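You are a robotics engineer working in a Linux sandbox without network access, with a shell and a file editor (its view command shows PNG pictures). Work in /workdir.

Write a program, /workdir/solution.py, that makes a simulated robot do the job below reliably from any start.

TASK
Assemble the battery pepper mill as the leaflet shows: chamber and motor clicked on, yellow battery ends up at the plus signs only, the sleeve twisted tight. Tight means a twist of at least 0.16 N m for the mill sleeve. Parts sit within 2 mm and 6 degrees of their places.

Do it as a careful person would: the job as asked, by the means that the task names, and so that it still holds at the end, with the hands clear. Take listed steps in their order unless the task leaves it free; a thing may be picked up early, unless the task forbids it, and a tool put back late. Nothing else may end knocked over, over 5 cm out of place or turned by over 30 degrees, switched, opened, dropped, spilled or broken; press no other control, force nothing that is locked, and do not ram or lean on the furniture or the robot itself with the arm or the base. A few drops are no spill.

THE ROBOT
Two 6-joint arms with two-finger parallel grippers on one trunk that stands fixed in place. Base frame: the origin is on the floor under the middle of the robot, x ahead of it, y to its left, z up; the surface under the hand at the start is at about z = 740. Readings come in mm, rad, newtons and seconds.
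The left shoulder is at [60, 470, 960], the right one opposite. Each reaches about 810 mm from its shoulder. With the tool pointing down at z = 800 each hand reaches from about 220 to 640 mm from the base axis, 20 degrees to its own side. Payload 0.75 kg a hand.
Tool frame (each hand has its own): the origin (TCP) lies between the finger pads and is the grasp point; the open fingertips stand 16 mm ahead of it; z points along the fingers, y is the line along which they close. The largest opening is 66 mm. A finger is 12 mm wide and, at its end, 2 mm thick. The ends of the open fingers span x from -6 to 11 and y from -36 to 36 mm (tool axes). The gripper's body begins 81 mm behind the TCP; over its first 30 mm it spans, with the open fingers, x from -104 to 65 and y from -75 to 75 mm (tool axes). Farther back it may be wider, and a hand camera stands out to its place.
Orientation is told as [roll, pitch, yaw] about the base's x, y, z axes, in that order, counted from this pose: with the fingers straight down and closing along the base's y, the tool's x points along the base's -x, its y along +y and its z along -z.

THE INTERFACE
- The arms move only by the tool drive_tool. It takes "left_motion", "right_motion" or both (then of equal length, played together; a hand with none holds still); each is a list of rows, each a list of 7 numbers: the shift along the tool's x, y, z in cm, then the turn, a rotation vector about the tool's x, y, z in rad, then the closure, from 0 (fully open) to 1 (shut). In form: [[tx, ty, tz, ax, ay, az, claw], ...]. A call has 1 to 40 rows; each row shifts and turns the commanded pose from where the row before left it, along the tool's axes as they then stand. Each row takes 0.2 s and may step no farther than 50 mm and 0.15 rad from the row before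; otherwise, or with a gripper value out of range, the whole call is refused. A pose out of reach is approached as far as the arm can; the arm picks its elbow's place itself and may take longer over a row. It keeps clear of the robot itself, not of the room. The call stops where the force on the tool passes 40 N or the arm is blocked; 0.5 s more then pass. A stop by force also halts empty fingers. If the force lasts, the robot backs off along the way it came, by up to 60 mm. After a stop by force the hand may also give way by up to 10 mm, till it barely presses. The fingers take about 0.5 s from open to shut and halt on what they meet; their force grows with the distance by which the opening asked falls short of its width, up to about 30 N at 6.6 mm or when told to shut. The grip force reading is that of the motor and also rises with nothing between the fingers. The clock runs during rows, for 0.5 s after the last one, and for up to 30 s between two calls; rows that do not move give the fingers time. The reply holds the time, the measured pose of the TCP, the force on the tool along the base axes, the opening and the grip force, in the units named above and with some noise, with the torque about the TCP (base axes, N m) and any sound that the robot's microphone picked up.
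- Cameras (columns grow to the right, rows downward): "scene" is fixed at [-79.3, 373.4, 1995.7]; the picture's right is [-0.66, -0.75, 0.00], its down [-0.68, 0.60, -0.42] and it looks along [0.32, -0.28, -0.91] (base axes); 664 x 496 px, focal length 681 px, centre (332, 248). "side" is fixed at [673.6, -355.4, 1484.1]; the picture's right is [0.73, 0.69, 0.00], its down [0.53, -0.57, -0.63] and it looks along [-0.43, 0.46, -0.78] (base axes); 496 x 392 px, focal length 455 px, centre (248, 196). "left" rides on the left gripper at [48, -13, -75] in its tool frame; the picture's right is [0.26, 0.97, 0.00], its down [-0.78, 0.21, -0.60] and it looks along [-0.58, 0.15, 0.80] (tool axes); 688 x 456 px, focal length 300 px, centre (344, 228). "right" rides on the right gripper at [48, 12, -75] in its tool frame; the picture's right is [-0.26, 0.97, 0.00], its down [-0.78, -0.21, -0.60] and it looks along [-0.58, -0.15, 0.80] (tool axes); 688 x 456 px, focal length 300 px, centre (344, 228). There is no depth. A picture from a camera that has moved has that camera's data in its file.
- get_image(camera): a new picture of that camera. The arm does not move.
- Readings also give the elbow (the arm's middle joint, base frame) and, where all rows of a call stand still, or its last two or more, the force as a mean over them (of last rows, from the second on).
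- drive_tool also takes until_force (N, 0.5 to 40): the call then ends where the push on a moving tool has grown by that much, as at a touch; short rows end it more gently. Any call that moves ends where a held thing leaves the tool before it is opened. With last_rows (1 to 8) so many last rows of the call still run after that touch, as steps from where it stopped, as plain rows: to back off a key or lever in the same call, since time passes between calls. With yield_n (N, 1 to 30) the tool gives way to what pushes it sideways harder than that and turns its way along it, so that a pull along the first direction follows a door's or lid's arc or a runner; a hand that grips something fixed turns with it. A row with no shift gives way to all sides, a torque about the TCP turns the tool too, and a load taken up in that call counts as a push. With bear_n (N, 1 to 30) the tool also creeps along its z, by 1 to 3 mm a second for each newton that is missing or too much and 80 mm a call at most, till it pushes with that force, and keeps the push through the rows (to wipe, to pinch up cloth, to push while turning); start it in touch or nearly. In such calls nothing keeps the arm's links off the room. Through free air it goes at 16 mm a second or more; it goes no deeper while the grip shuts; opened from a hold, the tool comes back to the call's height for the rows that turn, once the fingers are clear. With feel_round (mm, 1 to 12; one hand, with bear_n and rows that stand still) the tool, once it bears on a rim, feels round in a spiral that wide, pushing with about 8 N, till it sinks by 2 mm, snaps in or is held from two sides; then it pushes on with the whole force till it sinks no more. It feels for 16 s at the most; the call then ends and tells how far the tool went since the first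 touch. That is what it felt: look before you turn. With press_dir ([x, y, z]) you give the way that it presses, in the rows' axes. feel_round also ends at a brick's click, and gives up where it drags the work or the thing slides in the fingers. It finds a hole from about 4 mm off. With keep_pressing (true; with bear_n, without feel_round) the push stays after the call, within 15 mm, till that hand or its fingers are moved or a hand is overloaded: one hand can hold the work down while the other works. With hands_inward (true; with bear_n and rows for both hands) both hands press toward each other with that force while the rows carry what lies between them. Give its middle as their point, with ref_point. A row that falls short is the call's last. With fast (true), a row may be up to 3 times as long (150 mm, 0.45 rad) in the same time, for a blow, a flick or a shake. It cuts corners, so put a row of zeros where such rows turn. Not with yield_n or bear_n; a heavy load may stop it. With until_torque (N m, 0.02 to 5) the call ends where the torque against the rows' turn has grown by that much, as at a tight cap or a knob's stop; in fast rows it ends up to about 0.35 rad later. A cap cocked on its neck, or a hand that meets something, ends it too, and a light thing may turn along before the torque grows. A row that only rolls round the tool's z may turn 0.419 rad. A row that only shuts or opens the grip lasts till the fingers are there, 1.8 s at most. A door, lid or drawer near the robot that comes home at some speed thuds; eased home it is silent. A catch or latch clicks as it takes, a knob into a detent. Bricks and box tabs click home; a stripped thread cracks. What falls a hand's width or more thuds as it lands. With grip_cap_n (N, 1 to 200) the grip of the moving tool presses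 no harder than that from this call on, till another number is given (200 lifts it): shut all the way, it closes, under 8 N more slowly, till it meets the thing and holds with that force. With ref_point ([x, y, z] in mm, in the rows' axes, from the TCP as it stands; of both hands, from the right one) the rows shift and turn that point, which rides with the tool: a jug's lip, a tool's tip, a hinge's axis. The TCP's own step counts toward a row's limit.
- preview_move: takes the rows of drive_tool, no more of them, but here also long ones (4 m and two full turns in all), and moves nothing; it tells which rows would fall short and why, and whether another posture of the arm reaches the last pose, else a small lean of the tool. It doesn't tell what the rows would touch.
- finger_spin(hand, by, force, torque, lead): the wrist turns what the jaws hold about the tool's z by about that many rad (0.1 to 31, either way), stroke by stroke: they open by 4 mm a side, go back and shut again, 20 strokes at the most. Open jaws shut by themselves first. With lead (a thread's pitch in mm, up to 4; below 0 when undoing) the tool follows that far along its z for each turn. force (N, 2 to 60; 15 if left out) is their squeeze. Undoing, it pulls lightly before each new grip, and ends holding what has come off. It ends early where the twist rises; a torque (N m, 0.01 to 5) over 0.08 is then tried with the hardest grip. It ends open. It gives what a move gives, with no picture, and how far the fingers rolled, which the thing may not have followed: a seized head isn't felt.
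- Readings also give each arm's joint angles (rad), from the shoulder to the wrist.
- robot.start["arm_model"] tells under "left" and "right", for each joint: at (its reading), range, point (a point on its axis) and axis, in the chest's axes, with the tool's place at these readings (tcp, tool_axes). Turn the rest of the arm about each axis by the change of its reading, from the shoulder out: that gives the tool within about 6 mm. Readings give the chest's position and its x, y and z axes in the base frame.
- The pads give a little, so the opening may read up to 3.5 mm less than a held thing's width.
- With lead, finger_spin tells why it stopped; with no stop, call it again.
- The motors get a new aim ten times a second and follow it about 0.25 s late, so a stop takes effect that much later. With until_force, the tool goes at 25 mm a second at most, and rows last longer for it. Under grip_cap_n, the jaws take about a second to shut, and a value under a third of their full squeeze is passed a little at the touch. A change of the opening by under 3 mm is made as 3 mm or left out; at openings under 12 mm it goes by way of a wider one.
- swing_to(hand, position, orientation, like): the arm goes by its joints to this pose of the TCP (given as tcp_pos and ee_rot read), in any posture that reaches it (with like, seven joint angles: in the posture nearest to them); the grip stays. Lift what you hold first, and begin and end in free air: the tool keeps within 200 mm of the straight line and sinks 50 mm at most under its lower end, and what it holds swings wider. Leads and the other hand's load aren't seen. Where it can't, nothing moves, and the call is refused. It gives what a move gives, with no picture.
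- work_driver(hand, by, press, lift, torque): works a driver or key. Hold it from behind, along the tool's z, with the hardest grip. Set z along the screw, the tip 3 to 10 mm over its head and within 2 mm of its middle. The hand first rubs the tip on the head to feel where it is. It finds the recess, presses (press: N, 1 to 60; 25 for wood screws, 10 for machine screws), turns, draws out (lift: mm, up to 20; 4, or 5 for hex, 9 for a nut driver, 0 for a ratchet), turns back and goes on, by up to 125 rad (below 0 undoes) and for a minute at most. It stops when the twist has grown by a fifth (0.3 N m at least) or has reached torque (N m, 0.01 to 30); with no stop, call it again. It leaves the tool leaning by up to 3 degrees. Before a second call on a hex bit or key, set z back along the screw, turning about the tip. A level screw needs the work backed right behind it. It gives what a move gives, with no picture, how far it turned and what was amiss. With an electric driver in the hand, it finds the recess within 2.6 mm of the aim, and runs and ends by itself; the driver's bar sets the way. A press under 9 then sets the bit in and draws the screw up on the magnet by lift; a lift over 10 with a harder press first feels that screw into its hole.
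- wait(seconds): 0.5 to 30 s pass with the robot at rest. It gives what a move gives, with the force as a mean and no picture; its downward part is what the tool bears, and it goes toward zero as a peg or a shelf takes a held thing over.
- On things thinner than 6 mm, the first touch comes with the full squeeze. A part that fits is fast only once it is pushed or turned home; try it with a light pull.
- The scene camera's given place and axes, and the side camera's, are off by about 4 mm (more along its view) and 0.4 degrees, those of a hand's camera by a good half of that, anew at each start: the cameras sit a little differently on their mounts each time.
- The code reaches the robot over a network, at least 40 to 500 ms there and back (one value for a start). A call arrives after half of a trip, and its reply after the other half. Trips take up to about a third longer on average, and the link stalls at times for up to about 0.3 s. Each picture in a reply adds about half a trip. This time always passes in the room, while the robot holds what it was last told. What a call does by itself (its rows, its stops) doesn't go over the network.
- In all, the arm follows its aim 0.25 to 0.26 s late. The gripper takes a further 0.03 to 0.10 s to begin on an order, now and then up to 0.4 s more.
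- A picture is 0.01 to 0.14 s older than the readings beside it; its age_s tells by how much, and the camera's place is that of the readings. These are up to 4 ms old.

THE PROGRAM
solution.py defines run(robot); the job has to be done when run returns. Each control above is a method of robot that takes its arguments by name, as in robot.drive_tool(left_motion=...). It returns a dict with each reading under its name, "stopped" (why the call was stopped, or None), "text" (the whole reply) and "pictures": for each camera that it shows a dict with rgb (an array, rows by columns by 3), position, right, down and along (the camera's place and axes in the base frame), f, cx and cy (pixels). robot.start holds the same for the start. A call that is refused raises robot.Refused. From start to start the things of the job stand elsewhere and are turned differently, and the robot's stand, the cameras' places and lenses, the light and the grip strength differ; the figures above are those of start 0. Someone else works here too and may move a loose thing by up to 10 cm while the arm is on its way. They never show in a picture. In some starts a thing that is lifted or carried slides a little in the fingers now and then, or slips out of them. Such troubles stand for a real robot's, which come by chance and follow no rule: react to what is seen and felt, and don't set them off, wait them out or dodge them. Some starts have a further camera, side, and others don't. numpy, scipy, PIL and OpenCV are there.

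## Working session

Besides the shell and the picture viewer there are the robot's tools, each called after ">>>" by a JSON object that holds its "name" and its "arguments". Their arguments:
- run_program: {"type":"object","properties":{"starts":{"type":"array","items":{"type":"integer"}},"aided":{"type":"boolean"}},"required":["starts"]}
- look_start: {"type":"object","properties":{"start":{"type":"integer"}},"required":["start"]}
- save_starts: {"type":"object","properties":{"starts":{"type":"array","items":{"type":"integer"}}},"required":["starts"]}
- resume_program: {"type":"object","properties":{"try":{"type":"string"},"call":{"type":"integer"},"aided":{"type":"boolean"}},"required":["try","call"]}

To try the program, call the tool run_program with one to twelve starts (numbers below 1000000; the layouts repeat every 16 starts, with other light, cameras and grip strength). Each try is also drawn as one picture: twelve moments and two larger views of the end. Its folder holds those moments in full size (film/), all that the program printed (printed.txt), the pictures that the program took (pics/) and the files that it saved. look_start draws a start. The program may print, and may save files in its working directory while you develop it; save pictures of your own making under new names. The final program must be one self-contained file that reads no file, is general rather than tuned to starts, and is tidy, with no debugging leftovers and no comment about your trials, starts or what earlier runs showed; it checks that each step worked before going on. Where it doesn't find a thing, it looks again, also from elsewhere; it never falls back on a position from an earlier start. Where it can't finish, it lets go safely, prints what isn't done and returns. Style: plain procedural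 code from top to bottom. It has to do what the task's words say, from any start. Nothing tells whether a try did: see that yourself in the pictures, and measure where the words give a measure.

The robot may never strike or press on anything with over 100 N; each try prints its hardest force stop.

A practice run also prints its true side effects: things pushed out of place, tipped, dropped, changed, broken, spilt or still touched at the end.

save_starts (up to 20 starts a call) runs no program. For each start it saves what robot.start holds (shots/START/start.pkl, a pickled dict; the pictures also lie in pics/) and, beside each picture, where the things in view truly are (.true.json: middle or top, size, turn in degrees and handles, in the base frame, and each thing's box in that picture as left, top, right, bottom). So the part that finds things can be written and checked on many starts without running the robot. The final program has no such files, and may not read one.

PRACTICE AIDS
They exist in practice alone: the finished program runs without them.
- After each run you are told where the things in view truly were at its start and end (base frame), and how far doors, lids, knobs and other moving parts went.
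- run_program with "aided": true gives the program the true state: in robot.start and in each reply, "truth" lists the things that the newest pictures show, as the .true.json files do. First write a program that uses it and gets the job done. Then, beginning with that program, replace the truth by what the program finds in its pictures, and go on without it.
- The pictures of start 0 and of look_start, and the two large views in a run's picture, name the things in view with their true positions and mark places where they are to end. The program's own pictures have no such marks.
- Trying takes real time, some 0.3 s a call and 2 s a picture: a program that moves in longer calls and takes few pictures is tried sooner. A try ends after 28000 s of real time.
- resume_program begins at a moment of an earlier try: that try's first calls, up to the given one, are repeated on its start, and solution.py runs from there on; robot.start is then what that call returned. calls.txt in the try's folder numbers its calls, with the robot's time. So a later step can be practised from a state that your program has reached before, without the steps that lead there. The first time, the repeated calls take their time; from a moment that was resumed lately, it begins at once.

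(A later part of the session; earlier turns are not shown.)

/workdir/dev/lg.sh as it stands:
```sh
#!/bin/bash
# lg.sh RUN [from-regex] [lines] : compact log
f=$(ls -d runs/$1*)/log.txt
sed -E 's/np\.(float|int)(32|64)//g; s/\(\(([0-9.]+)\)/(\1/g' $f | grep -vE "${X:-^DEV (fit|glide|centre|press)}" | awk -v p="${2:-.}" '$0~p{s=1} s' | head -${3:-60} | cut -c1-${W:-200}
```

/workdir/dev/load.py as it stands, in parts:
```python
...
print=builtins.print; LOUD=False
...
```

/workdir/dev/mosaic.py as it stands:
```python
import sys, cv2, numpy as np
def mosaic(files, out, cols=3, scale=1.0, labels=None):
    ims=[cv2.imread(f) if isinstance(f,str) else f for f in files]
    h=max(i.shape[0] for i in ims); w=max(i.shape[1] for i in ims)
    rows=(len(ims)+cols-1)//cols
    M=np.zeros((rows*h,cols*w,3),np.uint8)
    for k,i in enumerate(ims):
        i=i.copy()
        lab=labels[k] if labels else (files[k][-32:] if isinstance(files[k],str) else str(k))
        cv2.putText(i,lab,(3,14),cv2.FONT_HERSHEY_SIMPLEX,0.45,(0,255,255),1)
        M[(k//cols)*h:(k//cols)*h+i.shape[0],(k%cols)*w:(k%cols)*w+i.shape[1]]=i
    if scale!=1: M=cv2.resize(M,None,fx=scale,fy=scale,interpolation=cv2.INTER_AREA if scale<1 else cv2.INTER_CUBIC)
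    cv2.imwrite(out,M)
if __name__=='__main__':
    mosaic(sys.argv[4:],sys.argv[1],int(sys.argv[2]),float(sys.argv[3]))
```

```bash
cd /workdir && cat dev/src/l_place.py dev/src/m_twist.py dev/src/n_search.py
```

```text
# ---------------------------------------------------------------- putting a part on the mill

SNAPPING = (CHAMBER, MOTOR)
MOST_CHECKS = 3
# The openings at which both fingertips meet the top of a part.
TIP_OPENING = {RING: 19, SHAFT: 0, CHAMBER: 46, MOTOR: 0, BATTERY: 0}


def pose_over(part, seat, height, like):
    """The tool's pose that has the held part this high over its seat."""
    rot = aligned(like, part.rot[:, 2], seat.rot[:, 2])
    return seat.pos + height * WORLD.mill[0].rot[:, 2] - rot @ part.pos, rot


def ends(seat):
    """The heights, in a part's own frame, of its lower and its upper end when it is on the mill."""
    return (0.0, seat.shape.height) if seat.rot[2, 2] > 0 else (seat.shape.height, 0.0)


def junction(seat, heights):
    """Points round a part's seat, at some heights over it."""
    base, radius = seat.pos + ends(seat)[0] * seat.rot[:, 2], max(seat.shape.radius, 13) + 1.5
    return np.concatenate([base + ring_points(radius, height, AZIMUTHS[::3]) for height in heights])


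def settle(mill):
    """Stands the model of the mill upright on the table, as the fits would let it drift."""
    foot, top = mill[0], middle(mill[-1])
    rot = aligned(np.eye(3), foot.rot[:, 2], UP)
    shift = np.r_[(top - rot @ top)[:2], WORLD.floor[cells(foot.pos)] - rot[2] @ foot.pos]
    recall(states(mill), rot, shift)


def measure(views, scale, *groups):
    """Fits the mill, and further groups of parts, to the same pictures. From scale 1 on it may have been pushed."""
    views, spread = [view for view in views if view], np.r_[ON_TABLE[:5], 0.04 if on_mill(MOTOR) else 0.001]
    settle(WORLD.mill)
    if scale >= 1 and not locate(WORLD.mill, views):
        WORLD.in_doubt = True
        raise Trouble('the mill is not where it was taken to be')
    if not refit([*groups, (WORLD.mill, spread * max(scale, 0.8))], views):
        raise Trouble('the pictures do not show the mill and its next part as they should be')


def line_up(hand):
    """Brings the held part to just over its opening, measuring with both hands' cameras. Gives the tool's axes."""
    part, helper, seat = ARM[hand].held, OTHER[hand], next_seat()
    value, q = seat_options(hand, part, seat, [part])
    best = choose(hand, value, q[1], f'bring the {part.shape.name} to the mill')
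    like = forward(hand, q[0, best])[1]

    def side_view(known):
        points = junction(next_seat(), [seat.clear + 1, seat.clear + 14])
        return look_at(helper, points, [known], [part], 120.0, q[:, best], steepest=0.7)

    measure([side_view(check_hold(hand)), steady_look(hand)], 1.5, ([part], IN_HAND * 1.5))
    if norm(next_seat().pos - seat.pos) > 12:
        raise Trouble('the mill has been moved')
    for height in (8, 6, 4):
        seat = next_seat()
        glide(hand, *pose_over(part, seat, seat.clear + height, like), part.pos + ends(seat)[0] * part.rot[:, 2], -UP)
        first = steady_look(helper)
        views = [first, side_view(first), look(hand)]
        before = world_pose(part)[0] - seat.pos
        measure(views, 0.7, ([part], IN_HAND * 0.7))
        print('DEV lined', [bool(v) for v in views], (world_pose(part)[0] - next_seat().pos - before).round(1), round(part.score, 2), round(group_score(WORLD.mill), 2))  # DEV
        if norm(world_pose(part)[0] - next_seat().pos - before) < 1.8:
            break
    return like


def yielding(hand, point):
    """The change of an arm's command that presses a point of the tool straight down with 1 N more."""
    pos, rot = tool_pose(hand)
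    return -jacobian(hand, posture(hand), pos + rot @ point)[2] / STIFFNESS


def clicked():
    return 'snap' in WORLD.sounds


def press(hand, point, most):
    """Presses straight down with a point of the tool, harder and harder until it snaps; then eases off."""
    arm, (pos, rot) = ARM[hand], tool_pose(hand)
    jac, way = jacobian(hand, posture(hand), pos + rot @ point), yielding(hand, point)
    lag, load = arm.command - arm.read, 0
    while load < most and not clicked():
        miss = pose_error(hand, pos, rot, point)[0]
        if miss[2] > 7 or arm.force[2] > 33:
            break
        drive(hand, [arm.command + 4 * way + np.linalg.solve(jac, np.r_[miss[:2], np.zeros(4)])], rest=2)
        load += 4
        print('DEV press', load, (-pose_error(hand, pos, rot, point)[0]).round(1), np.degrees(turn_vector(tool_pose(hand)[1] @ rot.T)).round(1), arm.force) if LOUD > 1 else 0  # DEV
    drive(hand, [arm.read + lag + 2 * way], rest=2)
    print('DEV eased', load, (-pose_error(hand, pos, rot, point)[0]).round(1), arm.force)  # DEV


def release_height(hand, seat, like):
    """How far over its seat the held part is let go: if it can drop into place, where the fingers are still clear."""
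    part = ARM[hand].held
    for height in steps(seat.release, seat.entry - 3, 1) if part.shape in DROPPING else [seat.release]:
        q = posture_near(hand, *pose_over(part, seat, height, like), posture(hand))
        if clearance(hand, q, WIDTH[part.shape] + 5)[0] > 2.5:
            break
    return height


def put_on(hand):
    """Lowers the held part into its place, clicks it on if it is of that kind, and lets go."""
    part, like = ARM[hand].held, line_up(hand)
    seat, snaps = next_seat(), part.shape in SNAPPING
    tip, goal = part.pos + ends(seat)[0] * part.rot[:, 2], release_height(hand, seat, like) - 2.0 * snaps
    WORLD.sounds = ''
    height = goal + glide(hand, *pose_over(part, seat, goal, like), tip, -UP)
    print('DEV height', round(height, 1), 'entry', seat.entry, 'goal', goal, ARM[hand].force)  # DEV
    if height > min(seat.entry - 2, seat.release + 6):
        raise Trouble(f'the {part.shape.name} stops {height:.0f} mm over its place')
    if snaps:
        press(hand, tip, 36)
    width = WIDTH[part.shape] + 5 if part.shape in DROPPING else opening_for(part.shape)
    let_go(hand, width, way_out(part, tool_pose(hand)[1]))
    part.pos, part.rot, part.checks = seat.pos, aligned(part.rot, UP, seat.rot[:, 2]), MOST_CHECKS


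def seen_on_mill(part, views):
    """Fits the next part to pictures, at or over its seat, and tells whether they show it there."""
    seat, spread = next_seat(), np.array([1, 1, 3, 0.02, 0.02, 0.02])
    twins = [new_part(part.shape, seat.pos + rise * UP, part.rot) for rise in steps(0, seat.entry, 9)]
    for twin in twins:
        fit_part(twin, views, spread[:3], spread[3:], others_than(part))
    best = max(twins, key=lambda twin: twin.score * twin.support ** 0.5)
    part.pos, part.rot = best.pos, best.rot
    print('DEV seated?', [(round(float(t.score), 2), int(t.support)) for t in twins], colour_at(part, 10.6, [16.6], 'red', views) if part.shape is RING else polarity(part, views) if part.shape is BATTERY else '')  # DEV
    if part.shape is RING and colour_at(part, 10.6, [16.6], 'red', views) > 0.5:
        return False
    if part.shape is BATTERY and polarity(part, views) < 0.1:
        return False
    return refit([([part], spread), (WORLD.mill, ON_TABLE)], views)


def push_home(part):
    """Presses a part that is in line down with the fingertips."""
    shape, upper = part.shape, ends(part)[1]
    grip = new_grip(shape, np.pi * (upper == 0), 0.0, upper, FINGERTIP)
    grip.pos[0] = 4 * (TIP_OPENING[shape] == 0)
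    hand = max(HANDS, key=lambda hand: table_options(hand, grip, part, WORLD.parts)[0].max())
    value, q = table_options(hand, grip, part, [part] + WORLD.mill)
    park(OTHER[hand])
    set_opening(hand, TIP_OPENING[shape])
    best = choose(hand, value, q[1], f'press the {shape.name}')
    side = look_at(OTHER[hand], skin_points(part), [], [part], 150.0, q[:2, best], steepest=0.7)
    if not refit([([part] + WORLD.mill, ON_TABLE)], [view for view in (side, steady_look(hand)) if view]):
        raise Trouble(f'the {shape.name} is not seen under the fingertips')
    rot = aligned(forward(hand, q[0, best])[1], UP, -UP)
    sunk = middle(part)[2] - middle(next_seat())[2] + 2
    if glide(hand, part.pos - rot @ grip.pos - sunk * UP, rot, FINGERTIP * UP, -UP) > 1:
        press(hand, FINGERTIP * UP, 40 if shape in SNAPPING else 8)
    shift_hand(hand, 40 * UP)


def add_part():
    """Puts the next part on the mill, or makes a move that prepares that."""
    seat = next_seat()
    loose = loose_parts(seat.shape)
    if len(loose) > 1:
        loose.sort(key=lambda part: (not part.hand, -best_way(takes(part, [part]), seat_options, seat, [part])[0]))
    hand = get_hold(loose[0], seat_options, seat)
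    if hand:
        put_on(hand)


def check_seat(part):
    """Counts a part as fitted once it is seen in its place, and presses it if it is not home.

    When its checks are used up, it counts as loose again, and so is taken off and put on anew.
    """
    shape, views = part.shape, []
    part.checks -= 1
    points = junction(next_seat(), SEATS[shape][2] + np.array([1, 14]) if shape.radius < 20 else [-20, 25])
    for hand in HANDS:
        views += filter(None, [look_at(hand, points, views, [part], 110 + 0.4 * shape.height,
                                       steepest=0.8 if shape is RING else 0.6)])
    settle(WORLD.mill + [part])
    if not locate(WORLD.mill + [part], views) or not seen_on_mill(part, views):
        lose(part)
    seat = next_seat()
    off, lean = middle(part) - middle(seat), angle_between(part.rot[:, 2], seat.rot[:, 2])
    print('DEV off seat', shape.name, off.round(1), np.degrees(lean).round(1), round(part.score, 2), part.support, WORLD.sounds)  # DEV
    if norm(off[:2]) > 2.5 or lean > 0.1 or off[2] > 1.6 or (shape in SNAPPING and part.checks and not clicked()):
        if part.checks and shape in TIP_OPENING:
            push_home(part)
        raise Trouble(f'the {shape.name} was not home: {norm(off):.1f} mm and {np.degrees(lean):.0f} degrees off')
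    part.pos, part.rot, part.checks = seat.pos, aligned(part.rot, UP, seat.rot[:, 2]), 0
    WORLD.mill.append(part)


def read_labels():
    """Finds out which wells are at the plus labels. Of each kind, the one farther from the batteries is filled first."""
    motor, views = on_mill(MOTOR), []
    top = motor.pos + np.concatenate([ring_points(23.5, height, AZIMUTHS[::3]) for height in (LABEL_FROM, 106)])
    for hand in HANDS:
        views += filter(None, [look_at(hand, top, views, [motor], 130.0, steepest=0.75)])
    if not turn_to_labels(motor, views, others_than(motor)):
        raise Trouble('the labels of the motor cannot be read')
    measure(views, 1.0)
    source = SHOULDER['left' if sum(part.pos[1] - motor.pos[1] for part in loose_parts(BATTERY)) > 0 else 'right']
    WORLD.wells = [well for kind in (PLUS_WELLS, MINUS_WELLS)
                   for well in sorted(kind, key=lambda well: (motor.rot @ WELLS[well]) @ (source - motor.pos))]


def set_up_foot():
    """Stands the foot where both hands can work on the mill, unless it stands at such a place."""
    foot = loose_parts(FOOT)[0]
    spots = floor_spots((285, 20), (450, 200), 10.0)
    worth = mill_worth(spots)
    here = mill_worth(foot.pos[None])[0] if foot.rot[2, 2] > 0.995 and not foot.hand else 0
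    print('DEV foot', foot.pos.round(), round(here, 2), spots[worth.argmax()], worth.max().round(2))  # DEV
    if here < min(0.5, 0.7 * worth.max()):
        place = new_part(FOOT, spots[worth.argmax()], np.eye(3))
        hand = get_hold(foot, table_options, place)
        if hand:
            put_down(hand, place)
        return
    park('right')
    examine('left', foot)
    if foot.rot[2, 2] > 0.995:
        WORLD.mill = [foot]


# ---------------------------------------------------------------- twisting the sleeve tight

WOUND_UP = 2.7
# Torques in N m: what has to be felt, with a margin over the 0.16 asked for, and where the turn ends early.
TIGHT_TWIST, ENOUGH_TWIST = 0.21, 0.55
HOLDING_RISES = (0.0, 1.5, 4.5)


def twist_felt(hand):
    """The mean torque with which the sleeve resists a clockwise turn."""
    readings = []
    for _ in range(4):
        pause()
        readings.append(-ARM[hand].moment @ tool_pose(hand)[1][:, 2])
    return np.mean(readings)


def roll(hand, angle):
    """Turns the tool clockwise about its own axis."""
    drive(hand, [ARM[hand].command - SIDE[hand] * angle * np.eye(6)[5]])


def grip_sleeve():
    """Takes the sleeve from above, with the wrist wound up for a long turn."""
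    sleeve, rot = on_mill(SLEEVE), tool_axes(0.0, np.pi / 2, 0.0)
    top = sleeve.pos - rot @ TURNING_GRIP.pos
    q = inverse(TURNER, *tool_poses(TURNING_GRIP, sleeve.pos + stand_off(TURNING_GRIP) * UP, np.eye(3)))
    if np.isnan(q).all():
        raise Trouble('the sleeve is out of reach from above')
    goal = q[np.nanargmin(np.abs(q[:, 5] - SIDE[TURNER] * WOUND_UP))]
    set_opening(TURNER, FULL_OPENING)
    travel(TURNER, goal)
    band = sleeve.pos + np.concatenate([ring_points(27.0, height, AZIMUTHS[::3]) for height in (0, 110, 135)])
    side = look_at(HOLDER, band, [], [], 190.0, [goal, inverse(TURNER, top, forward(TURNER, goal)[1])], steepest=0.4)
    measure([side, steady_look(TURNER)], 1.5)
    rel('before')  # DEV
    grasp(TURNER, sleeve, TURNING_GRIP, forward(TURNER, goal)[1])


def hold_flange(rise):
    """Takes the mill from the side by the motor's flange, since the motor can turn in the chamber. Gives the grip."""
    motor, choices = on_mill(MOTOR), []
    for grip in HOLDING_GRIPS:
        pos, rot = tool_poses(grip, motor.pos, np.eye(3))
        value, q = ease(HOLDER, pos, rot, [-stand_off(grip) * rot[..., 2]])
        good = value > 0
        for postures in q[:, good] if good.any() else ():
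            value[good] *= ramp(clearance(HOLDER, postures, FULL_OPENING, ignore=WORLD.mill), 3, 20) ** 0.5
        choices.append((value, q, grip))
    value, q, grip = max(choices, key=lambda choice: choice[0].max())
    set_opening(HOLDER, FULL_OPENING)
    best = choose(HOLDER, value, q[1], 'hold the mill')
    measure([steady_look(HOLDER)], 1.0)
    grasp(HOLDER, new_part(CHAMBER, motor.pos + rise * UP, motor.rot), grip, forward(HOLDER, q[0, best])[1])
    rel('held')  # DEV
    print('DEV holder', (tool_pose(HOLDER)[0] + 5 * tool_pose(HOLDER)[1][:, 2] - WORLD.mill[0].pos).round(1), value.max())  # DEV
    return grip


def click_on_again():
    """Draws the sleeve and the motor up a little and presses them down until the motor snaps in."""
    pos, rot = tool_pose(TURNER)
    glide(TURNER, pos + 4.5 * UP, rot, np.zeros(3), UP)
    WORLD.sounds = ''
    glide(TURNER, pos, rot, np.zeros(3), -UP)
    press(TURNER, np.zeros(3), 40)
    WORLD.motor_loose = not clicked()


def tighten():
    """Runs the sleeve down its thread, then twists it tight against the other hand, pressing down meanwhile."""
    arm, sleeve, foot = ARM[TURNER], on_mill(SLEEVE), on_mill(FOOT)
    park(HOLDER)
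    grip_sleeve()
    idle, lag, way = twist_felt(TURNER), arm.command - arm.read, yielding(TURNER, np.zeros(3))
    WORLD.sounds = ''
    if not WORLD.tight:
        drive(TURNER, [arm.command + 7 * way])
        for _ in range(4 * (not WORLD.twists)):
            roll(TURNER, 0.78)
        sleeve.pos = foot.pos + (SEATS[SLEEVE][0] - THREAD_LENGTH) * foot.rot[:, 2]
        drive(TURNER, [arm.command + 12 * way])
        grip = hold_flange(HOLDING_RISES[WORLD.twists % len(HOLDING_RISES)])
        WORLD.twists += 1
        felt = [0.0]
        while len(felt) < 20 and felt[-1] < ENOUGH_TWIST:
            roll(TURNER, 0.075)
            felt.append(twist_felt(TURNER) - idle)
        print('DEV twist', round(idle, 2), np.array(felt), arm.force, WORLD.sounds)  # DEV
        WORLD.tight = np.mean(sorted(felt)[-2:]) > TIGHT_TWIST
        WORLD.motor_loose |= 'pop' in WORLD.sounds
        roll(TURNER, -felt[-1] / 12)
        open_and_leave(HOLDER, FULL_OPENING, -stand_off(grip) * tool_pose(HOLDER)[1][:, 2])
        drive(TURNER, [arm.read + lag], rest=2)
    if WORLD.motor_loose:
        click_on_again()
    open_and_leave(TURNER, FULL_OPENING, stand_off(TURNING_GRIP) * UP)
    measure([steady_look(HOLDER), look(TURNER)], 1.0)
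    rel('after')  # DEV
    if WORLD.motor_loose or not WORLD.tight:
        raise Trouble('the motor has come loose' if WORLD.tight else 'the sleeve does not feel tight yet')


# ---------------------------------------------------------------- searching the table

WANTED = [SLEEVE, FOOT, MOTOR, BATTERY, BATTERY, BATTERY, BATTERY, RING, CHAMBER, SHAFT]


def missing():
    """The shapes of the parts whose places are not known, the most telling ones first."""
    shapes = list(WANTED)
    for part in WORLD.parts:
        shapes.remove(part.shape)
    return shapes


def survey():
    """Pictures of the table from both hands. Each further survey is taken from somewhat other places."""
    rng, views = np.random.default_rng(WORLD.surveys), []
    scatter = np.array([25, 25, 0, 10, 3, 10]) * (WORLD.surveys > 0)
    WORLD.surveys += 1
    for hand in HANDS:
        park(OTHER[hand])
        if not ARM[hand].held:
            set_opening(hand, FULL_OPENING)
        for pose in rng.normal(SURVEY, scatter):
            for rise in (0, 40, 80, 120):
                q = mirrored_posture(hand, pose + [0, 0, rise, 0, 0, 0])
                path = leeway(q) > 0.02 and clearance(hand, q, load=ARM[hand].held)[0] > 25 and plan_path(hand, q)
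                if path:
                    take_path(hand, path)
                    views.append(steady_look(hand))
                    break
        park(hand)
    return views


def mill_views(views):
    return best_views(WORLD.mill[-1], views, others_than(*WORLD.mill), 5)


def find_mill(views, volume):
    """Fits the mill to a survey: where it was, or else wherever something as red as its foot stands.

    A mill that is not found and has nothing clicked on it yet is looked for as single parts.
    """
    foot, before, best = WORLD.mill[0], states(WORLD.mill), (SURE, None)
    spots = [guess.pos for guess in colour_guesses(FOOT, volume, 8) if abs(guess.rot[2, 2]) > 0.9]
    for shift in [np.zeros(3)] + [(spot - foot.pos) * [1, 1, 0] for spot in spots]:
        recall(before, shift=shift)
        if locate(WORLD.mill, mill_views(views), NEARBY[:1]):
            best = max(best, (group_score(WORLD.mill), states(WORLD.mill)), key=lambda tried: tried[0])
    recall(best[1] or before)
    if not best[1]:
        if on_mill(CHAMBER):
            raise Trouble('the mill is not to be seen standing on the table')
        WORLD.parts, WORLD.mill = others_than(*WORLD.mill), []


def find_part(shape, views, volume):
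    """A missing part: on the mill if it is the next one and is seen there, else the best match on the table."""
    if WORLD.mill and shape is ORDER[len(WORLD.mill)] and (shape is not BATTERY or WORLD.wells):
        part = next_seat()
        if seen_on_mill(part, mill_views(views)) and part.score > SURE + 0.05:
            part.checks = MOST_CHECKS
            return part
    found = candidates(shape, volume, views, WORLD.parts)
    for part in found:
        part.worth -= 0.15 * sum(decoy.shape is shape and norm(middle(decoy) - middle(part)) < 12
                                 for decoy in WORLD.decoys)
    print('DEV found', shape.name, [(middle(p).round().tolist(), round(float(p.worth), 2)) for p in found[:2]])  # DEV
    return max((part for part in found if part.worth > 0.33), key=lambda part: part.worth, default=None)


def search():
    """Looks over the table, checks that the known parts are in their places, and finds the others."""
    views = survey()
    if not WORLD.calibrated:
        if not calibrate(views):
            for hand in HANDS:
                set_calibration(hand, np.zeros(30))
            raise Trouble('the pictures do not agree well enough to calibrate the arms')
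        WORLD.calibrated = True
        find_stands(views)
        find_boards(views)
    find_parts(views)
    WORLD.in_doubt = bool(missing()) and WORLD.surveys < 2
    if missing():
        raise Trouble('not to be seen: ' + ', '.join(shape.name for shape in missing()))


def find_parts(views):
    fine, coarse = (colour_volume(views, AREA_LOW, AREA_HIGH, voxel) for voxel in (3.5, 7))

    def account_for(part):
        take_out(fine, part)
        take_out(coarse, part)
        note_cradle(part)

    for part in others_than(*WORLD.mill):
        if not part.hand:
            if locate([part], best_views(part, views, others_than(part), 5), NEARBY[:1]) and part.score > SURE + 0.05:
                account_for(part)
            else:
                WORLD.parts.remove(part)
    if WORLD.mill:
        find_mill(views, coarse)
    for part in WORLD.mill:
        account_for(part)
    for shape in missing():
        part = find_part(shape, views, coarse if shape in (FOOT, MOTOR, SLEEVE) else fine)
        if part:
            WORLD.parts.append(part)
            account_for(part)
```

```bash
cd /workdir && ls runs/036_start180 | head -30; W=220 X='^DEV (fit|centre|press|labels)' dev/lg.sh 036_start180 . 70; sed -n 165,182p runs/036_start180/calls.txt | cut -c1-250
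```

```text
calls.txt
ck_1.pkl
ck_10.pkl
ck_11.pkl
ck_12.pkl
ck_13.pkl
ck_14.pkl
ck_15.pkl
ck_16.pkl
ck_17.pkl
ck_18.pkl
ck_19.pkl
ck_2.pkl
ck_20.pkl
ck_3.pkl
ck_4.pkl
ck_5.pkl
ck_6.pkl
ck_7.pkl
ck_8.pkl
ck_9.pkl
film
film.png
fits.pkl
log.txt
pics
printed.txt
solution.py
views.pkl
DEV cal 587 2362 0.3421893256554909 0.39417527116444584 [-0.94 -0.8   1.95] [-1.16  1.58 -0.59]
DEV cal 763 3122 0.41794030857118314 0.38808272376872394 [-1.29 -0.87  1.96] [-1.19  1.61 -0.65]
DEV cal 778 3196 0.31486207842990555 0.29060890040225734 [-1.28 -0.72  2.01] [-1.22  1.65 -0.28]
DEV stand 142 [-0.86  0.08  0.5 ] [686. 111. 738.] 0.9066666666666666
DEV found sleeve [([596.0, -69.0, 774.0], 0.71)]
DEV found foot [([507.0, 113.0, 759.0], 0.78)]
DEV found motor [([357.0, 396.0, 768.0], 0.63)]
DEV found battery [([454.0, -128.0, 755.0], 0.45), ([454.0, -174.0, 756.0], 0.45)]
DEV found battery [([454.0, -174.0, 756.0], 0.45), ([454.0, -82.0, 755.0], 0.42)]
DEV found battery [([454.0, -82.0, 755.0], 0.42), ([454.0, -36.0, 755.0], 0.41)]
DEV found battery [([454.0, -36.0, 755.0], 0.41), ([455.0, -33.0, 755.0], 0.18)]
DEV found burr ring [([547.0, 344.0, 757.0], 0.8)]
DEV found chamber [([492.0, 397.0, 772.0], 0.61), ([522.0, -339.0, 759.0], 0.24)]
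DEV found burr shaft [([603.0, 186.0, 769.0], 0.62)]
CHECKPOINT 1 call 84 t 125.3
=== mill 0 [] cpu 50 MB 453
DEV foot [507. 113. 739.] 0.0 [315.  60. 740.] 0.9
DEV locate foot 1 2 0.52 0.52 0.52 0.52 0.51 0.53 0.51 best 0.52 [-0.5 -0.3  0.6] 0.4
DEV examine foot [(0.52, 474, 2), (0.5, 477, 0), (0.27, 294, 171), (0.23, 295, 180)] [-0.   0.1  0. ] [506.4 112.8 759.9]
DEV plan foot 0.9 left (15, 5) 135.0
DEV locate foot 1 1 0.70 0.09 0.71 0.71 0.70 0.25 0.28 best 0.70 [-0.4  0.6 -0.8] 0.2
DEV glide 57.1(2.2,0.0|-6) 50.9(0.8,0.0|-6) 43.5(0.5,0.0|4) 35.9(1.7,0.0|5) 28.3(0.3,0.0|5) 22.5(0.8,0.0|5) 16.1(0.6,0.0|6) 11.7(0.8,0.0|6) 9.5(0.4,0.0|6) 6.2(2.4,0.0|5) 3.5(0.8,0.0|5) 1.1(0.7,0.0|5) 0.3(0.5,0.0|5)
DEV closed foot 49.9 32.7
DEV locate foot 1 1 0.59 0.60 0.50 0.29 0.29 0.17 0.26 0.14 0.22 0.22 0.14 0.20 best 0.59 [0.1 0.1 0.7] 1.5
DEV locate foot 1 1 0.62 0.62 0.62 0.27 0.33 0.14 0.28 0.11 0.20 0.22 0.16 0.23 best 0.62 [-0.1 -0.   0. ] 0.3
DEV glide 43.8(3.8,0.0|2) 43.3(1.1,0.0|2) 34.7(1.1,0.0|4) 27.9(0.7,0.0|3) 21.3(0.8,0.0|4) 15.2(0.8,0.0|4) 11.9(0.5,0.0|4) 9.1(0.9,0.0|4) 6.6(0.3,0.0|3) 4.9(0.2,0.0|4) 1.4(1.8,0.0|3) 0.6(2.0,0.0|4) 0.5(1.4,0.5|5) 0.4(1.1,
CHECKPOINT 2 call 140 t 190.2
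=== mill 0 [] cpu 56 MB 453
DEV foot [315.  60. 738.] 0.88 [315.  60. 740.] 0.9
DEV locate foot 1 2 0.51 0.18 0.39 0.35 0.19 0.19 0.51 best 0.51 [-0.4 -0.2  0.9] 0.4
DEV examine foot [(0.51, 494, 0), (0.51, 495, 0), (0.39, 268, 178), (0.28, 271, 180)] [-0.1  0.1  0. ] [314.2  59.8 759.5]
CHECKPOINT 3 call 149 t 206.1
=== mill 1 [314.2  59.9 739. ] cpu 58 MB 453
DEV locate burr ring 1 2 0.60 0.11 0.60 0.60 0.60 0.60 0.09 best 0.60 [-0.1  0.1  0.6] 0.2
DEV examine burr ring [(0.6, 202, 180), (0.6, 203, 180), (0.6, 196, 1), (0.6, 197, 0)] [-0.  -0.   0.2] [547.3 343.9 757.3]
DEV plan burr ring 1.0 left (0, 11.5) 222.5
DEV locate burr ring 1 1 0.74 0.32 0.74 0.27 0.09 0.74 0.74 best 0.74 [-0.3 -0.2 -0.1] 0.2
DEV glide 31.1(0.6,0.0|4) 22.6(0.9,0.0|4) 16.9(1.1,0.0|5) 12.8(0.6,0.0|5) 7.6(2.2,0.0|3) 4.1(2.0,0.0|3) 3.4(1.0,0.0|3) 2.1(1.2,0.0|4) -0.7(1.4,0.0|3)
DEV closed burr ring 24.3 31.8
   #178 wait {'seconds': 0.5}: heard: thud
DEV locate burr ring 1 1 0.59 0.59 0.59 0.42 0.28 0.21 0.30 0.21 0.28 0.21 0.27 0.23 best 0.59 [-0.2  0.1  0.4] 0.9
DEV locate burr ring 1 1 0.67 0.58 0.61 0.34 0.34 0.22 0.32 0.22 0.31 0.17 0.31 0.24 best 0.67 [ 0.4 -0.1 -0.6] 0.5
DEV locate foot 1 2 0.55 0.55 0.55 0.55 0.55 0.54 0.53 best 0.55 [ 0.   0.4 -1.3] 0.4
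DEV glide 14.6(2.7,0.0|2) 17.2(1.2,0.0|2) 13.2(1.5,0.0|4) 8.7(0.8,0.0|3) 7.1(0.7,0.0|3) 6.3(1.1,0.0|4) 4.3(0.8,0.0|4) 1.5(1.0,0.0|5) -0.2(0.3,0.0|4)
DEV lined [True, True, True] [-0.2  0.  -0.7] 0.67 0.49
DEV glide 9.4(0.8,0.0|2) 8.2(0.7,0.0|1) 7.9(1.4,1.8|3) 6.0(0.9,0.0|3) 5.1(1.1,0.0|3) 2.0(0.9,0.0|2) 2.0(1.2,1.5|4) 0.9(0.9,0.0|3) 0.7(1.0,0.7|4) -0.5(0.6,0.0|-3)
DEV height 11.5 entry 16 goal 12.0 [ 4.1 -9.1 -3.1]
CHECKPOINT 4 call 215 t 285.4
=== mill 1 [314.3  60.3 739.1] cpu 67 MB 453
DEV locate burr ring 2 2 0.53 0.50 0.51 0.52 0.27 0.39 0.51 best 0.53 [-0.   0.7 -1.1] 0.4
DEV seated? [(0.68, 121), (0.47, 144), (0.11, 174)] 5.092946269416858e-05
DEV off seat burr ring [ 0.3  0.3 -0. ] 0.6 0.67 125 
CHECKPOINT 5 call 225 t 298.8
=== mill 2 [314.5  61.  738.9] cpu 69 MB 453
DEV locate burr shaft 1 2 0.46 0.11 0.47 0.33 0.13 0.11 0.34 best 0.46 [-0.3  0.1 -0. ] 0.1
DEV examine burr shaft [(0.46, 295, 0), (0.46, 295, 0), (0.17, 273, 176), (0.14, 268, 180)] [-0. -0.  0.] [602.9 185.9 768.7]
DEV plan burr shaft 0.95 left (30, 11) 318.4
DEV locate burr shaft 1 1 0.50 0.16 0.50 0.50 0.12 0.50 0.15 best 0.50 [ 0.4 -0.1 -0.3] 0.1
DEV glide 46.4(2.9,0.0|-10) 46.5(2.2,0.0|-9) 42.0(2.4,0.0|9) 33.8(2.0,0.0|8) 25.2(0.3,0.0|8) 18.9(1.3,0.0|9) 13.6(1.3,0.0|10) 9.8(0.3,0.0|9) 7.1(1.2,0.0|10) 5.0(0.8,0.0|9) 3.4(1.1,0.0|9) 2.3(1.5,0.0|9) 0.7(0.6,0.0|9) 0.7
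DEV closed burr shaft 10.4 28.6
DEV locate burr shaft 1 1 0.47 0.38 0.48 0.23 0.21 0.21 0.12 0.16 0.13 0.15 0.10 0.07 best 0.47 [-0.3 -0.   0.3] 1.1
DEV locate burr shaft 1 1 0.50 0.40 0.50 0.21 0.20 0.18 0.14 0.16 0.18 0.18 0.10 0.14 best 0.50 [ 0.3 -0.  -0.3] 0.4
DEV locate burr ring 2 2 0.49 0.46 0.48 0.49 0.27 0.19 0.49 best 0.49 [-0.1 -1.  -1.3] 0.0
DEV glide 15.6(6.1,0.0|3) 17.2(1.7,0.0|2) 13.2(0.7,0.0|2) 9.3(0.4,0.0|2) 8.1(1.5,0.0|3) 5.4(0.7,0.0|1) 3.2(0.3,0.0|3) 1.8(0.6,0.0|5) -0.8(0.6,0.0|5)
DEV lined [True, True, True] [-0.1 -0.4 -0.2] 0.53 0.46
DEV glide 20.6(1.6,0.0|3) 14.5(1.6,0.0|4) 11.4(0.5,0.0|4) 7.8(1.0,0.0|4) 5.0(0.8,0.0|3) 3.9(0.5,0.0|2) 3.0(0.2,0.0|4) 0.9(1.3,0.0|3) 0.1(1.4,0.0|6)
DEV height 0.1 entry 16 goal 0.0 [-6.7  8.5  5.6]
CHECKPOINT 6 call 298 t 390.9
=== mill 2 [314.1  60.3 739. ] cpu 77 MB 453
DEV locate burr shaft 3 2 0.49 0.48 0.49 0.50 0.49 0.16 0.49 best 0.49 [-0.2  0.8 -1. ] 0.5
165 231.4 s drive_tool
166 232.1 s drive_tool
167 232.9 s drive_tool
168 233.7 s drive_tool
169 234.4 s drive_tool
170 235.2 s drive_tool
171 236.0 s drive_tool
172 236.8 s drive_tool
173 237.6 s drive_tool
174 240.0 s drive_tool
175 240.9 s drive_tool
176 241.9 s wait
177 243.3 s drive_tool
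178 244.4 s wait
179 244.5 s get_image
180 247.1 s drive_tool
181 249.5 s drive_tool
182 250.6 s wait
```

```bash
cd /workdir && ls runs/036_start180/pics | wc -l; ls runs/036_start180/pics | sed -n 1,90p | grep png | tr '\n' ' '; ls runs/036_start180/film; sed -n 140,165p runs/036_start180/calls.txt | cut -c1-250; ls shots/4 shots/4/pics 2>/dev/null
```

```text
666
000_left.png 000_right.png 000_scene.png 000_side.png 006_left.png 009_left.png 012_left.png 016_left.png 019_left.png 023_left.png 026_left.png 030_left.png 034_left.png 037_left.png 041_left.png 044_left.png 048_left.png 054_right.png 058_right.png 061_right.png 065_right.png 068_right.png 072_right.png 075_right.png 079_right.png 083_right.png 086_right.png 090_right.png 093_right.png 097_right.png 1002_left.png 1005_left.png 1008_left.png 1011_left.png 1016_right.png 1019_right.png 1022_right.png 1025_right.png 1028_right.png 1031_right.png 1034_right.png 1037_right.png 103_left.png 1040_right.png 1044_right.png 00_0s.png
01_49s.png
02_82s.png
03_183s.png
04_258s.png
05_399s.png
06_546s.png
07_795s.png
08_930s.png
09_1144s.png
10_1338s.png
11_1639s.png
140 190.2 s wait
141 192.0 s drive_tool
142 194.8 s drive_tool
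143 195.8 s wait
144 195.9 s get_image
145 197.8 s drive_tool
146 202.9 s drive_tool
147 204.0 s wait
148 204.1 s get_image
149 206.1 s wait
150 208.5 s drive_tool
151 211.5 s drive_tool
152 212.5 s wait
153 212.6 s get_image
154 219.3 s drive_tool
155 221.4 s drive_tool
156 222.5 s wait
157 222.6 s get_image
158 224.4 s drive_tool
159 226.0 s drive_tool
160 227.6 s drive_tool
161 228.7 s wait
162 228.7 s get_image
163 229.8 s drive_tool
164 230.6 s drive_tool
165 231.4 s drive_tool
shots/4:
pics
start.pkl

shots/4/pics:
000_left.json
000_left.png
000_left.true.json
000_right.json
000_right.png
000_right.true.json
000_scene.json
000_scene.png
000_scene.true.json
000_side.json
000_side.png
000_side.true.json
```

View /workdir/runs/036_start180/film.png

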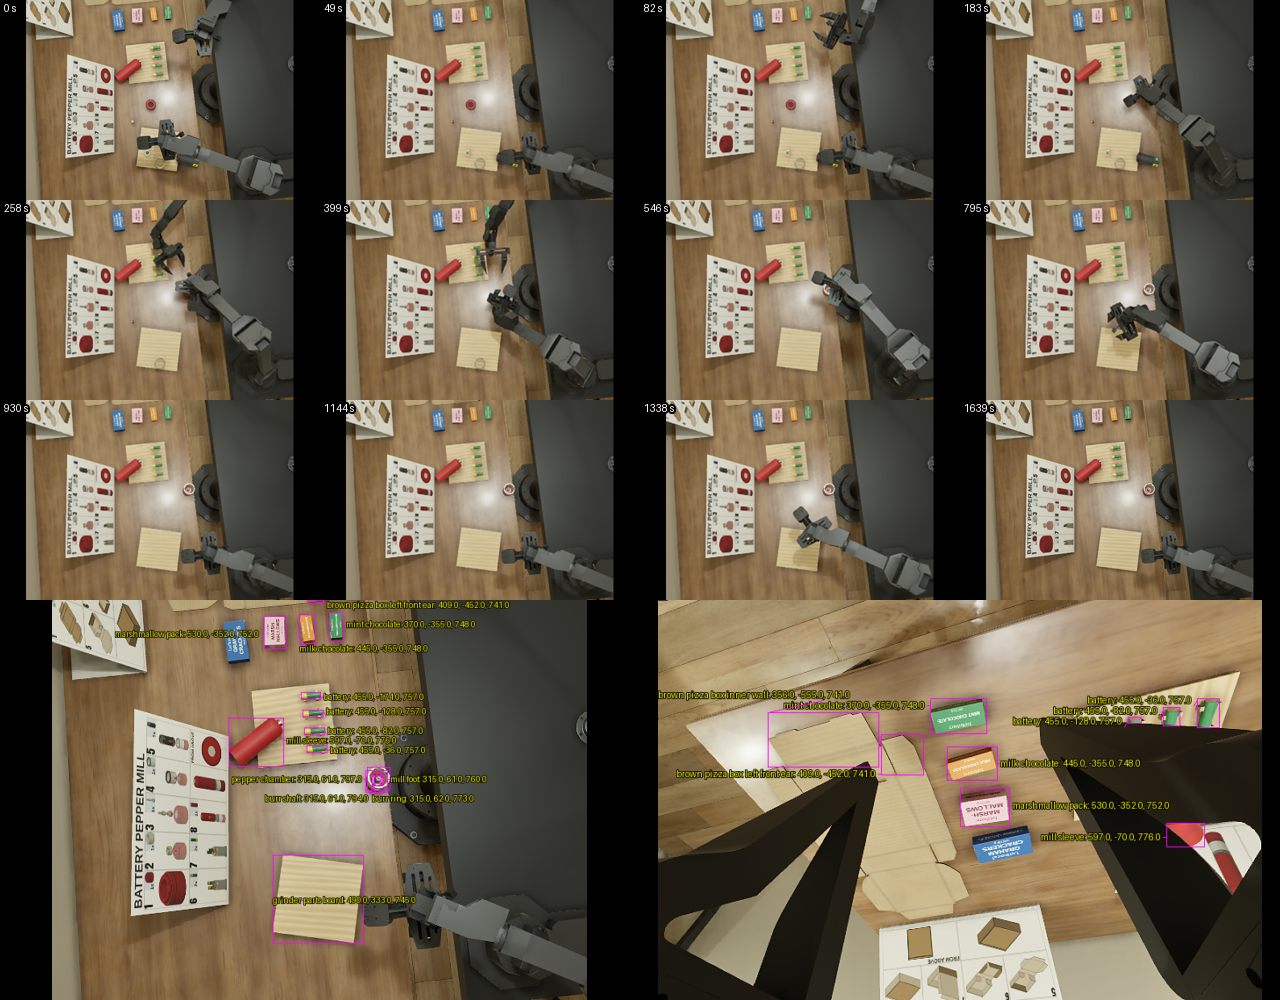

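```bash
cd /workdir && cat dev/load.py; ls runs/036_start180/pics | grep png | sort -n | sed -n 30,50p | tr '\n' ' '; python3 -c "
import json
d=json.load(open('shots/4/pics/000_scene.true.json'))
for t in (d if isinstance(d,list) else d.get('things',d)): print(t)
" | cut -c1-260 | head -30; tail -30 runs/036_start180/printed.txt | cut -c1-300
```

```text
import glob,sys,json
sys.path.insert(0,'dev')
for _f in sorted(glob.glob('dev/src/[a-z]_*.py')): exec(compile(open(_f).read(),_f,'exec'))
from mosaic import mosaic
print=builtins.print; LOUD=False
import os
class Lazy(Record):
    @property
    def rgb(self):
        if '_rgb' not in vars(self): self._rgb=np.ascontiguousarray(cv2.imread(self.file)[...,::-1])
        return self._rgb
def pic_file(run,v):
    return pic_list(run)[v.index]
import functools
@functools.lru_cache(None)
def pic_list(run):
    return [f for f in sorted(glob.glob(run+'/pics/*.png'),key=lambda f:int(os.path.basename(f).split('_')[0])) if '/000_' not in f]
def views_from_pics(run,first=0,last=1e9):
    V=[]
    calls=[int(l.split()[0]) for l in open(run+'/calls.txt') if 'get_image' in l]
    for f,n in zip(pic_list(run),calls):
        h=f[:-4].split('_')[-1]
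        if h not in HANDS or not first<n<=last: continue
        d=json.load(open(f[:-4]+'.json')); R=turn(turn_vector(np.array([d['right'],d['down'],d['along']]).T)); P=np.array(d['position'])
        place,axes=camera_mount(h); rot=R@axes.T; cal=ARM[h].calibration; set_calibration(h,np.zeros(30)); lo,hi=JOINT_LOW.copy(),JOINT_HIGH.copy(); JOINT_LOW[:]=-9; JOINT_HIGH[:]=9
        q=inverse(h,P-rot@place,rot); o=parked(OTHER[h]); JOINT_LOW[:]=lo; JOINT_HIGH[:]=hi; set_calibration(h,cal)
        v=Lazy(camera=h,file=f,f=d['f'],layers={},centre=np.array([d['cx'],d['cy']])-.5,given_pos=P,given_rot=R,reads={h:q,OTHER[h]:o},widths={h:66. for h in HANDS},n=n,index=len(V)); place_view(v); V.append(v)
    return V
def load_views(f):
    a,V=undump(f); ARM.update(a); [set_calibration(h,np.r_[x.offset,np.zeros(18),x.mount]) for h,x in a.items() if not hasattr(x,'base')]; V=[v for v in V if v.camera in HANDS]
    for i,v in enumerate(V):
        v.layers={}; v.index=i
        if not hasattr(v,'rgb'): v.__class__=Lazy; v.file=pic_file(os.path.dirname(f),v); place_view(v)
        if not hasattr(v,'hands'): v.hands={v.camera:(v.tool_pos,v.tool_rot,v.width)}; v.reads={v.camera:v.read}; v.widths={v.camera:v.width}
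    return V
def overlay(v,parts,focus=None,n=420,zoom=1.5,g=0.75,size=None):
    focus=focus or parts[0]; p,R=world_pose(focus,v); c,d=project(v,p+R[:,2]*focus.shape.height/2)
    r=(size or zoom*np.hypot(focus.shape.radius,focus.shape.height/2))/max(d,50)*v.f
    M=np.array([[2*r/n,0,c[0]-r],[0,2*r/n,c[1]-r]])
    im=cv2.warpAffine(v.rgb[...,::-1],M,(n,n),flags=cv2.INTER_CUBIC|cv2.WARP_INVERSE_MAP)
    im=np.clip((im/255.)**g*270,0,255).astype(np.uint8)
    for part in parts:
        p,R=world_pose(part,v); P,W,N=model_edges(part.shape,(v.pos-p)@R,max(d,50)/v.f*r/20)[:3]; P=P@R.T+p; Q=P+0.6*N@R.T
        k=~behind_grippers(v,Q)
        for o in parts: k&=~behind_part(o,v,Q)
        for x in (project(v,P[k])[0]-c+r)*n/(2*r):
            if np.abs(x).max()<3000: cv2.circle(im,(int(x[0]*8),int(x[1]*8)),8,(255,255,0) if part is focus else (255,0,255),-1,cv2.LINE_AA,3)
    return im
RUNS={int(f.split('start')[-1])%16:f for f in glob.glob('runs/006_start*')+glob.glob('runs/009_start*')}
def load_survey(s):
    V=load_views(RUNS[s]+'/views.pkl')
    n,a,w=undump('dev/cal/%d.pkl'%s); ARM.update(a); vars(WORLD).update(w); [place_view(v) for v in V]
    for v in V: v.hands={v.camera:v.hands[v.camera]}
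    return V
def truth(s):
    out={}
    for f in glob.glob('shots/%d/pics/*.true.json'%s):
        d=json.load(open(f)); d=d if isinstance(d,list) else d.get('things',d)
        for t in d:
            k=[k for k in ('foot','ring','shaft','chamber','motor','sleeve','leaflet') if t['name'].endswith(k) or t['name']==k+' unit'] or (['battery'] if t['name']=='battery' else [])
            m=t.get('centre')
            if k and all(norm(np.array(m)-x)>2 for x in out.get(k[0],[])): out.setdefault(k[0],[]).append(np.array(m,float))
    return out
SHAPES={s.name:s for s in (FOOT,RING,SHAFT,CHAMBER,MOTOR,BATTERY,SLEEVE)}

def true_things(s):
    out=[]
    for f in glob.glob('shots/%d/pics/*.true.json'%s):
        for t in json.load(open(f))['things']:
            if 'centre' in t and all(t['name']!=o['name'] or norm(np.array(t['centre'])-o['centre'])>2 for o in out): out.append(t)
    return out
NAMES={'mill foot':FOOT,'burr ring':RING,'burr shaft':SHAFT,'pepper chamber':CHAMBER,'motor unit':MOTOR,'battery':BATTERY,'mill sleeve':SLEEVE}
def true_parts(s):
    out=[]
    for t in true_things(s):
        if t['name'] in NAMES:
            sh=NAMES[t['name']]; ax=heading(np.radians(t['yaw']+90),np.radians(90-t['tilt']))
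            out.append(new_part(sh,np.array(t['centre'])-ax*sh.height/2,upright_to(ax))); out[-1].true=np.array(t['centre']); out[-1].t=t
    return out
def load_ck(f):
    n,a,w=undump(f); ARM.update(a); vars(WORLD).update(w); WORLD.reply={'t':0}
097_right.png 103_left.png 108_left.png 114_left.png 135_left.png 139_left.png 167_left.png 171_left.png 177_left.png 182_left.png 187_left.png 206_left.png 210_left.png 214_right.png 216_left.png 226_right.png 230_right.png 231_left.png 250_left.png 254_right.png 261_left.png {'name': 'mill foot', 'centre': [507.0, 113.0, 760.0], 'size': [52.0, 52.0, 41.0], 'yaw': -80.0, 'tilt': 0, 'foot_top_z': [740.0, 781.0], 'box': [323, 293, 356, 328]}
{'name': 'burr ring', 'centre': [548.0, 344.0, 758.0], 'size': [26.0, 26.0, 16.0], 'yaw': 60.0, 'tilt': 0, 'foot_top_z': [750.0, 766.0], 'box': [473, 344, 491, 362]}
{'name': 'burr shaft', 'centre': [604.0, 186.0, 769.0], 'size': [16.0, 16.0, 58.0], 'yaw': -69.0, 'tilt': 0, 'foot_top_z': [740.0, 798.0], 'box': [373, 371, 384, 383]}
{'name': 'battery', 'centre': [455.0, -37.0, 757.0], 'size': [14.0, 14.0, 50.0], 'yaw': -90.0, 'tilt': 90, 'foot_top_z': [749.0, 765.0], 'box': [246, 253, 259, 284]}
{'name': 'battery', 'centre': [455.0, -83.0, 757.0], 'size': [14.0, 14.0, 50.0], 'yaw': -90.0, 'tilt': 90, 'foot_top_z': [749.0, 765.0], 'box': [218, 250, 232, 281]}
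{'name': 'battery', 'centre': [455.0, -129.0, 757.0], 'size': [14.0, 14.0, 50.0], 'yaw': -90.0, 'tilt': 90, 'foot_top_z': [749.0, 765.0], 'box': [190, 247, 204, 278]}
{'name': 'battery', 'centre': [455.0, -175.0, 757.0], 'size': [14.0, 14.0, 50.0], 'yaw': -90.0, 'tilt': 90, 'foot_top_z': [749.0, 765.0], 'box': [163, 244, 177, 275]}
{'name': 'pepper chamber', 'centre': [493.0, 397.0, 772.0], 'size': [52.0, 52.0, 45.0], 'yaw': -56.0, 'tilt': 0, 'foot_top_z': [750.0, 795.0], 'box': [500, 302, 541, 339]}
{'name': 'motor unit', 'centre': [358.0, 396.0, 770.0], 'size': [52.0, 52.0, 105.0], 'yaw': 158.0, 'tilt': 98, 'foot_top_z': [737.0, 803.0], 'box': [495, 208, 545, 274]}
{'name': 'mill sleeve', 'centre': [597.0, -70.0, 776.0], 'size': [52.0, 52.0, 146.0], 'yaw': -152.0, 'tilt': 90, 'foot_top_z': [750.0, 802.0], 'box': [186, 307, 249, 402]}
{'name': 'battery parts board', 'centre': [505.0, -105.0, 749.0], 'size': [200.0, 200.0, 19.0], 'yaw': -90.0, 'tilt': 0, 'foot_top_z': [740.0, 759.0], 'box': [134, 231, 277, 364]}
{'name': 'grinder parts board', 'centre': [490.0, 333.0, 745.0], 'size': [190.0, 200.0, 10.0], 'yaw': -103.0, 'tilt': 0, 'foot_top_z': [740.0, 750.0], 'box': [400, 244, 548, 398]}
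{'name': 'mint chocolate', 'centre': [370.0, -355.0, 748.0], 'size': [70.0, 30.0, 16.0], 'yaw': -93.0, 'tilt': 0, 'foot_top_z': [740.0, 756.0], 'box': [54, 190, 102, 215]}
{'name': 'milk chocolate', 'centre': [445.0, -355.0, 748.0], 'size': [70.0, 30.0, 16.0], 'yaw': -87.0, 'tilt': 0, 'foot_top_z': [740.0, 756.0], 'box': [43, 232, 91, 254]}
{'name': 'marshmallow pack', 'centre': [530.0, -353.0, 752.0], 'size': [75.0, 52.0, 24.0], 'yaw': -94.0, 'tilt': 0, 'foot_top_z': [740.0, 764.0], 'box': [24, 271, 83, 312]}
['put on the motor', 'put on the battery', 'put on the battery', 'put on the battery', 'put on the battery', 'put on the sleeve', 'twist the sleeve tight']
```

```bash
cd /workdir && cat dev/mosaic.py; cat > /tmp/a1.py <<'E'
import cv2,sys,numpy as np
run=sys.argv[1]; names=sys.argv[2:]
ims=[]
for n in names:
    im=cv2.imread(f'{run}/pics/{n}.png') if not n.endswith('.png') else cv2.imread(f'{run}/{n}')
    im=cv2.resize(im,(516,342)); im=np.clip((im/255.)**.75*265,0,255).astype(np.uint8); cv2.putText(im,n,(5,20),0,.6,(0,255,255),2); ims.append(im)
while len(ims)%3: ims.append(ims[0]*0)
cv2.imwrite('dev/m1.png',np.vstack([np.hstack(ims[i:i+3]) for i in range(0,len(ims),3)]))
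E
python3 /tmp/a1.py runs/036_start180 019_left 030_left 044_left 177_left 182_left 187_left 206_left film/03_183s.png film/04_258s.png
```

```text
import sys, cv2, numpy as np
def mosaic(files, out, cols=3, scale=1.0, labels=None):
    ims=[cv2.imread(f) if isinstance(f,str) else f for f in files]
    h=max(i.shape[0] for i in ims); w=max(i.shape[1] for i in ims)
    rows=(len(ims)+cols-1)//cols
    M=np.zeros((rows*h,cols*w,3),np.uint8)
    for k,i in enumerate(ims):
        i=i.copy()
        lab=labels[k] if labels else (files[k][-32:] if isinstance(files[k],str) else str(k))
        cv2.putText(i,lab,(3,14),cv2.FONT_HERSHEY_SIMPLEX,0.45,(0,255,255),1)
        M[(k//cols)*h:(k//cols)*h+i.shape[0],(k%cols)*w:(k%cols)*w+i.shape[1]]=i
    if scale!=1: M=cv2.resize(M,None,fx=scale,fy=scale,interpolation=cv2.INTER_AREA if scale<1 else cv2.INTER_CUBIC)
    cv2.imwrite(out,M)
if __name__=='__main__':
    mosaic(sys.argv[4:],sys.argv[1],int(sys.argv[2]),float(sys.argv[3]))
```

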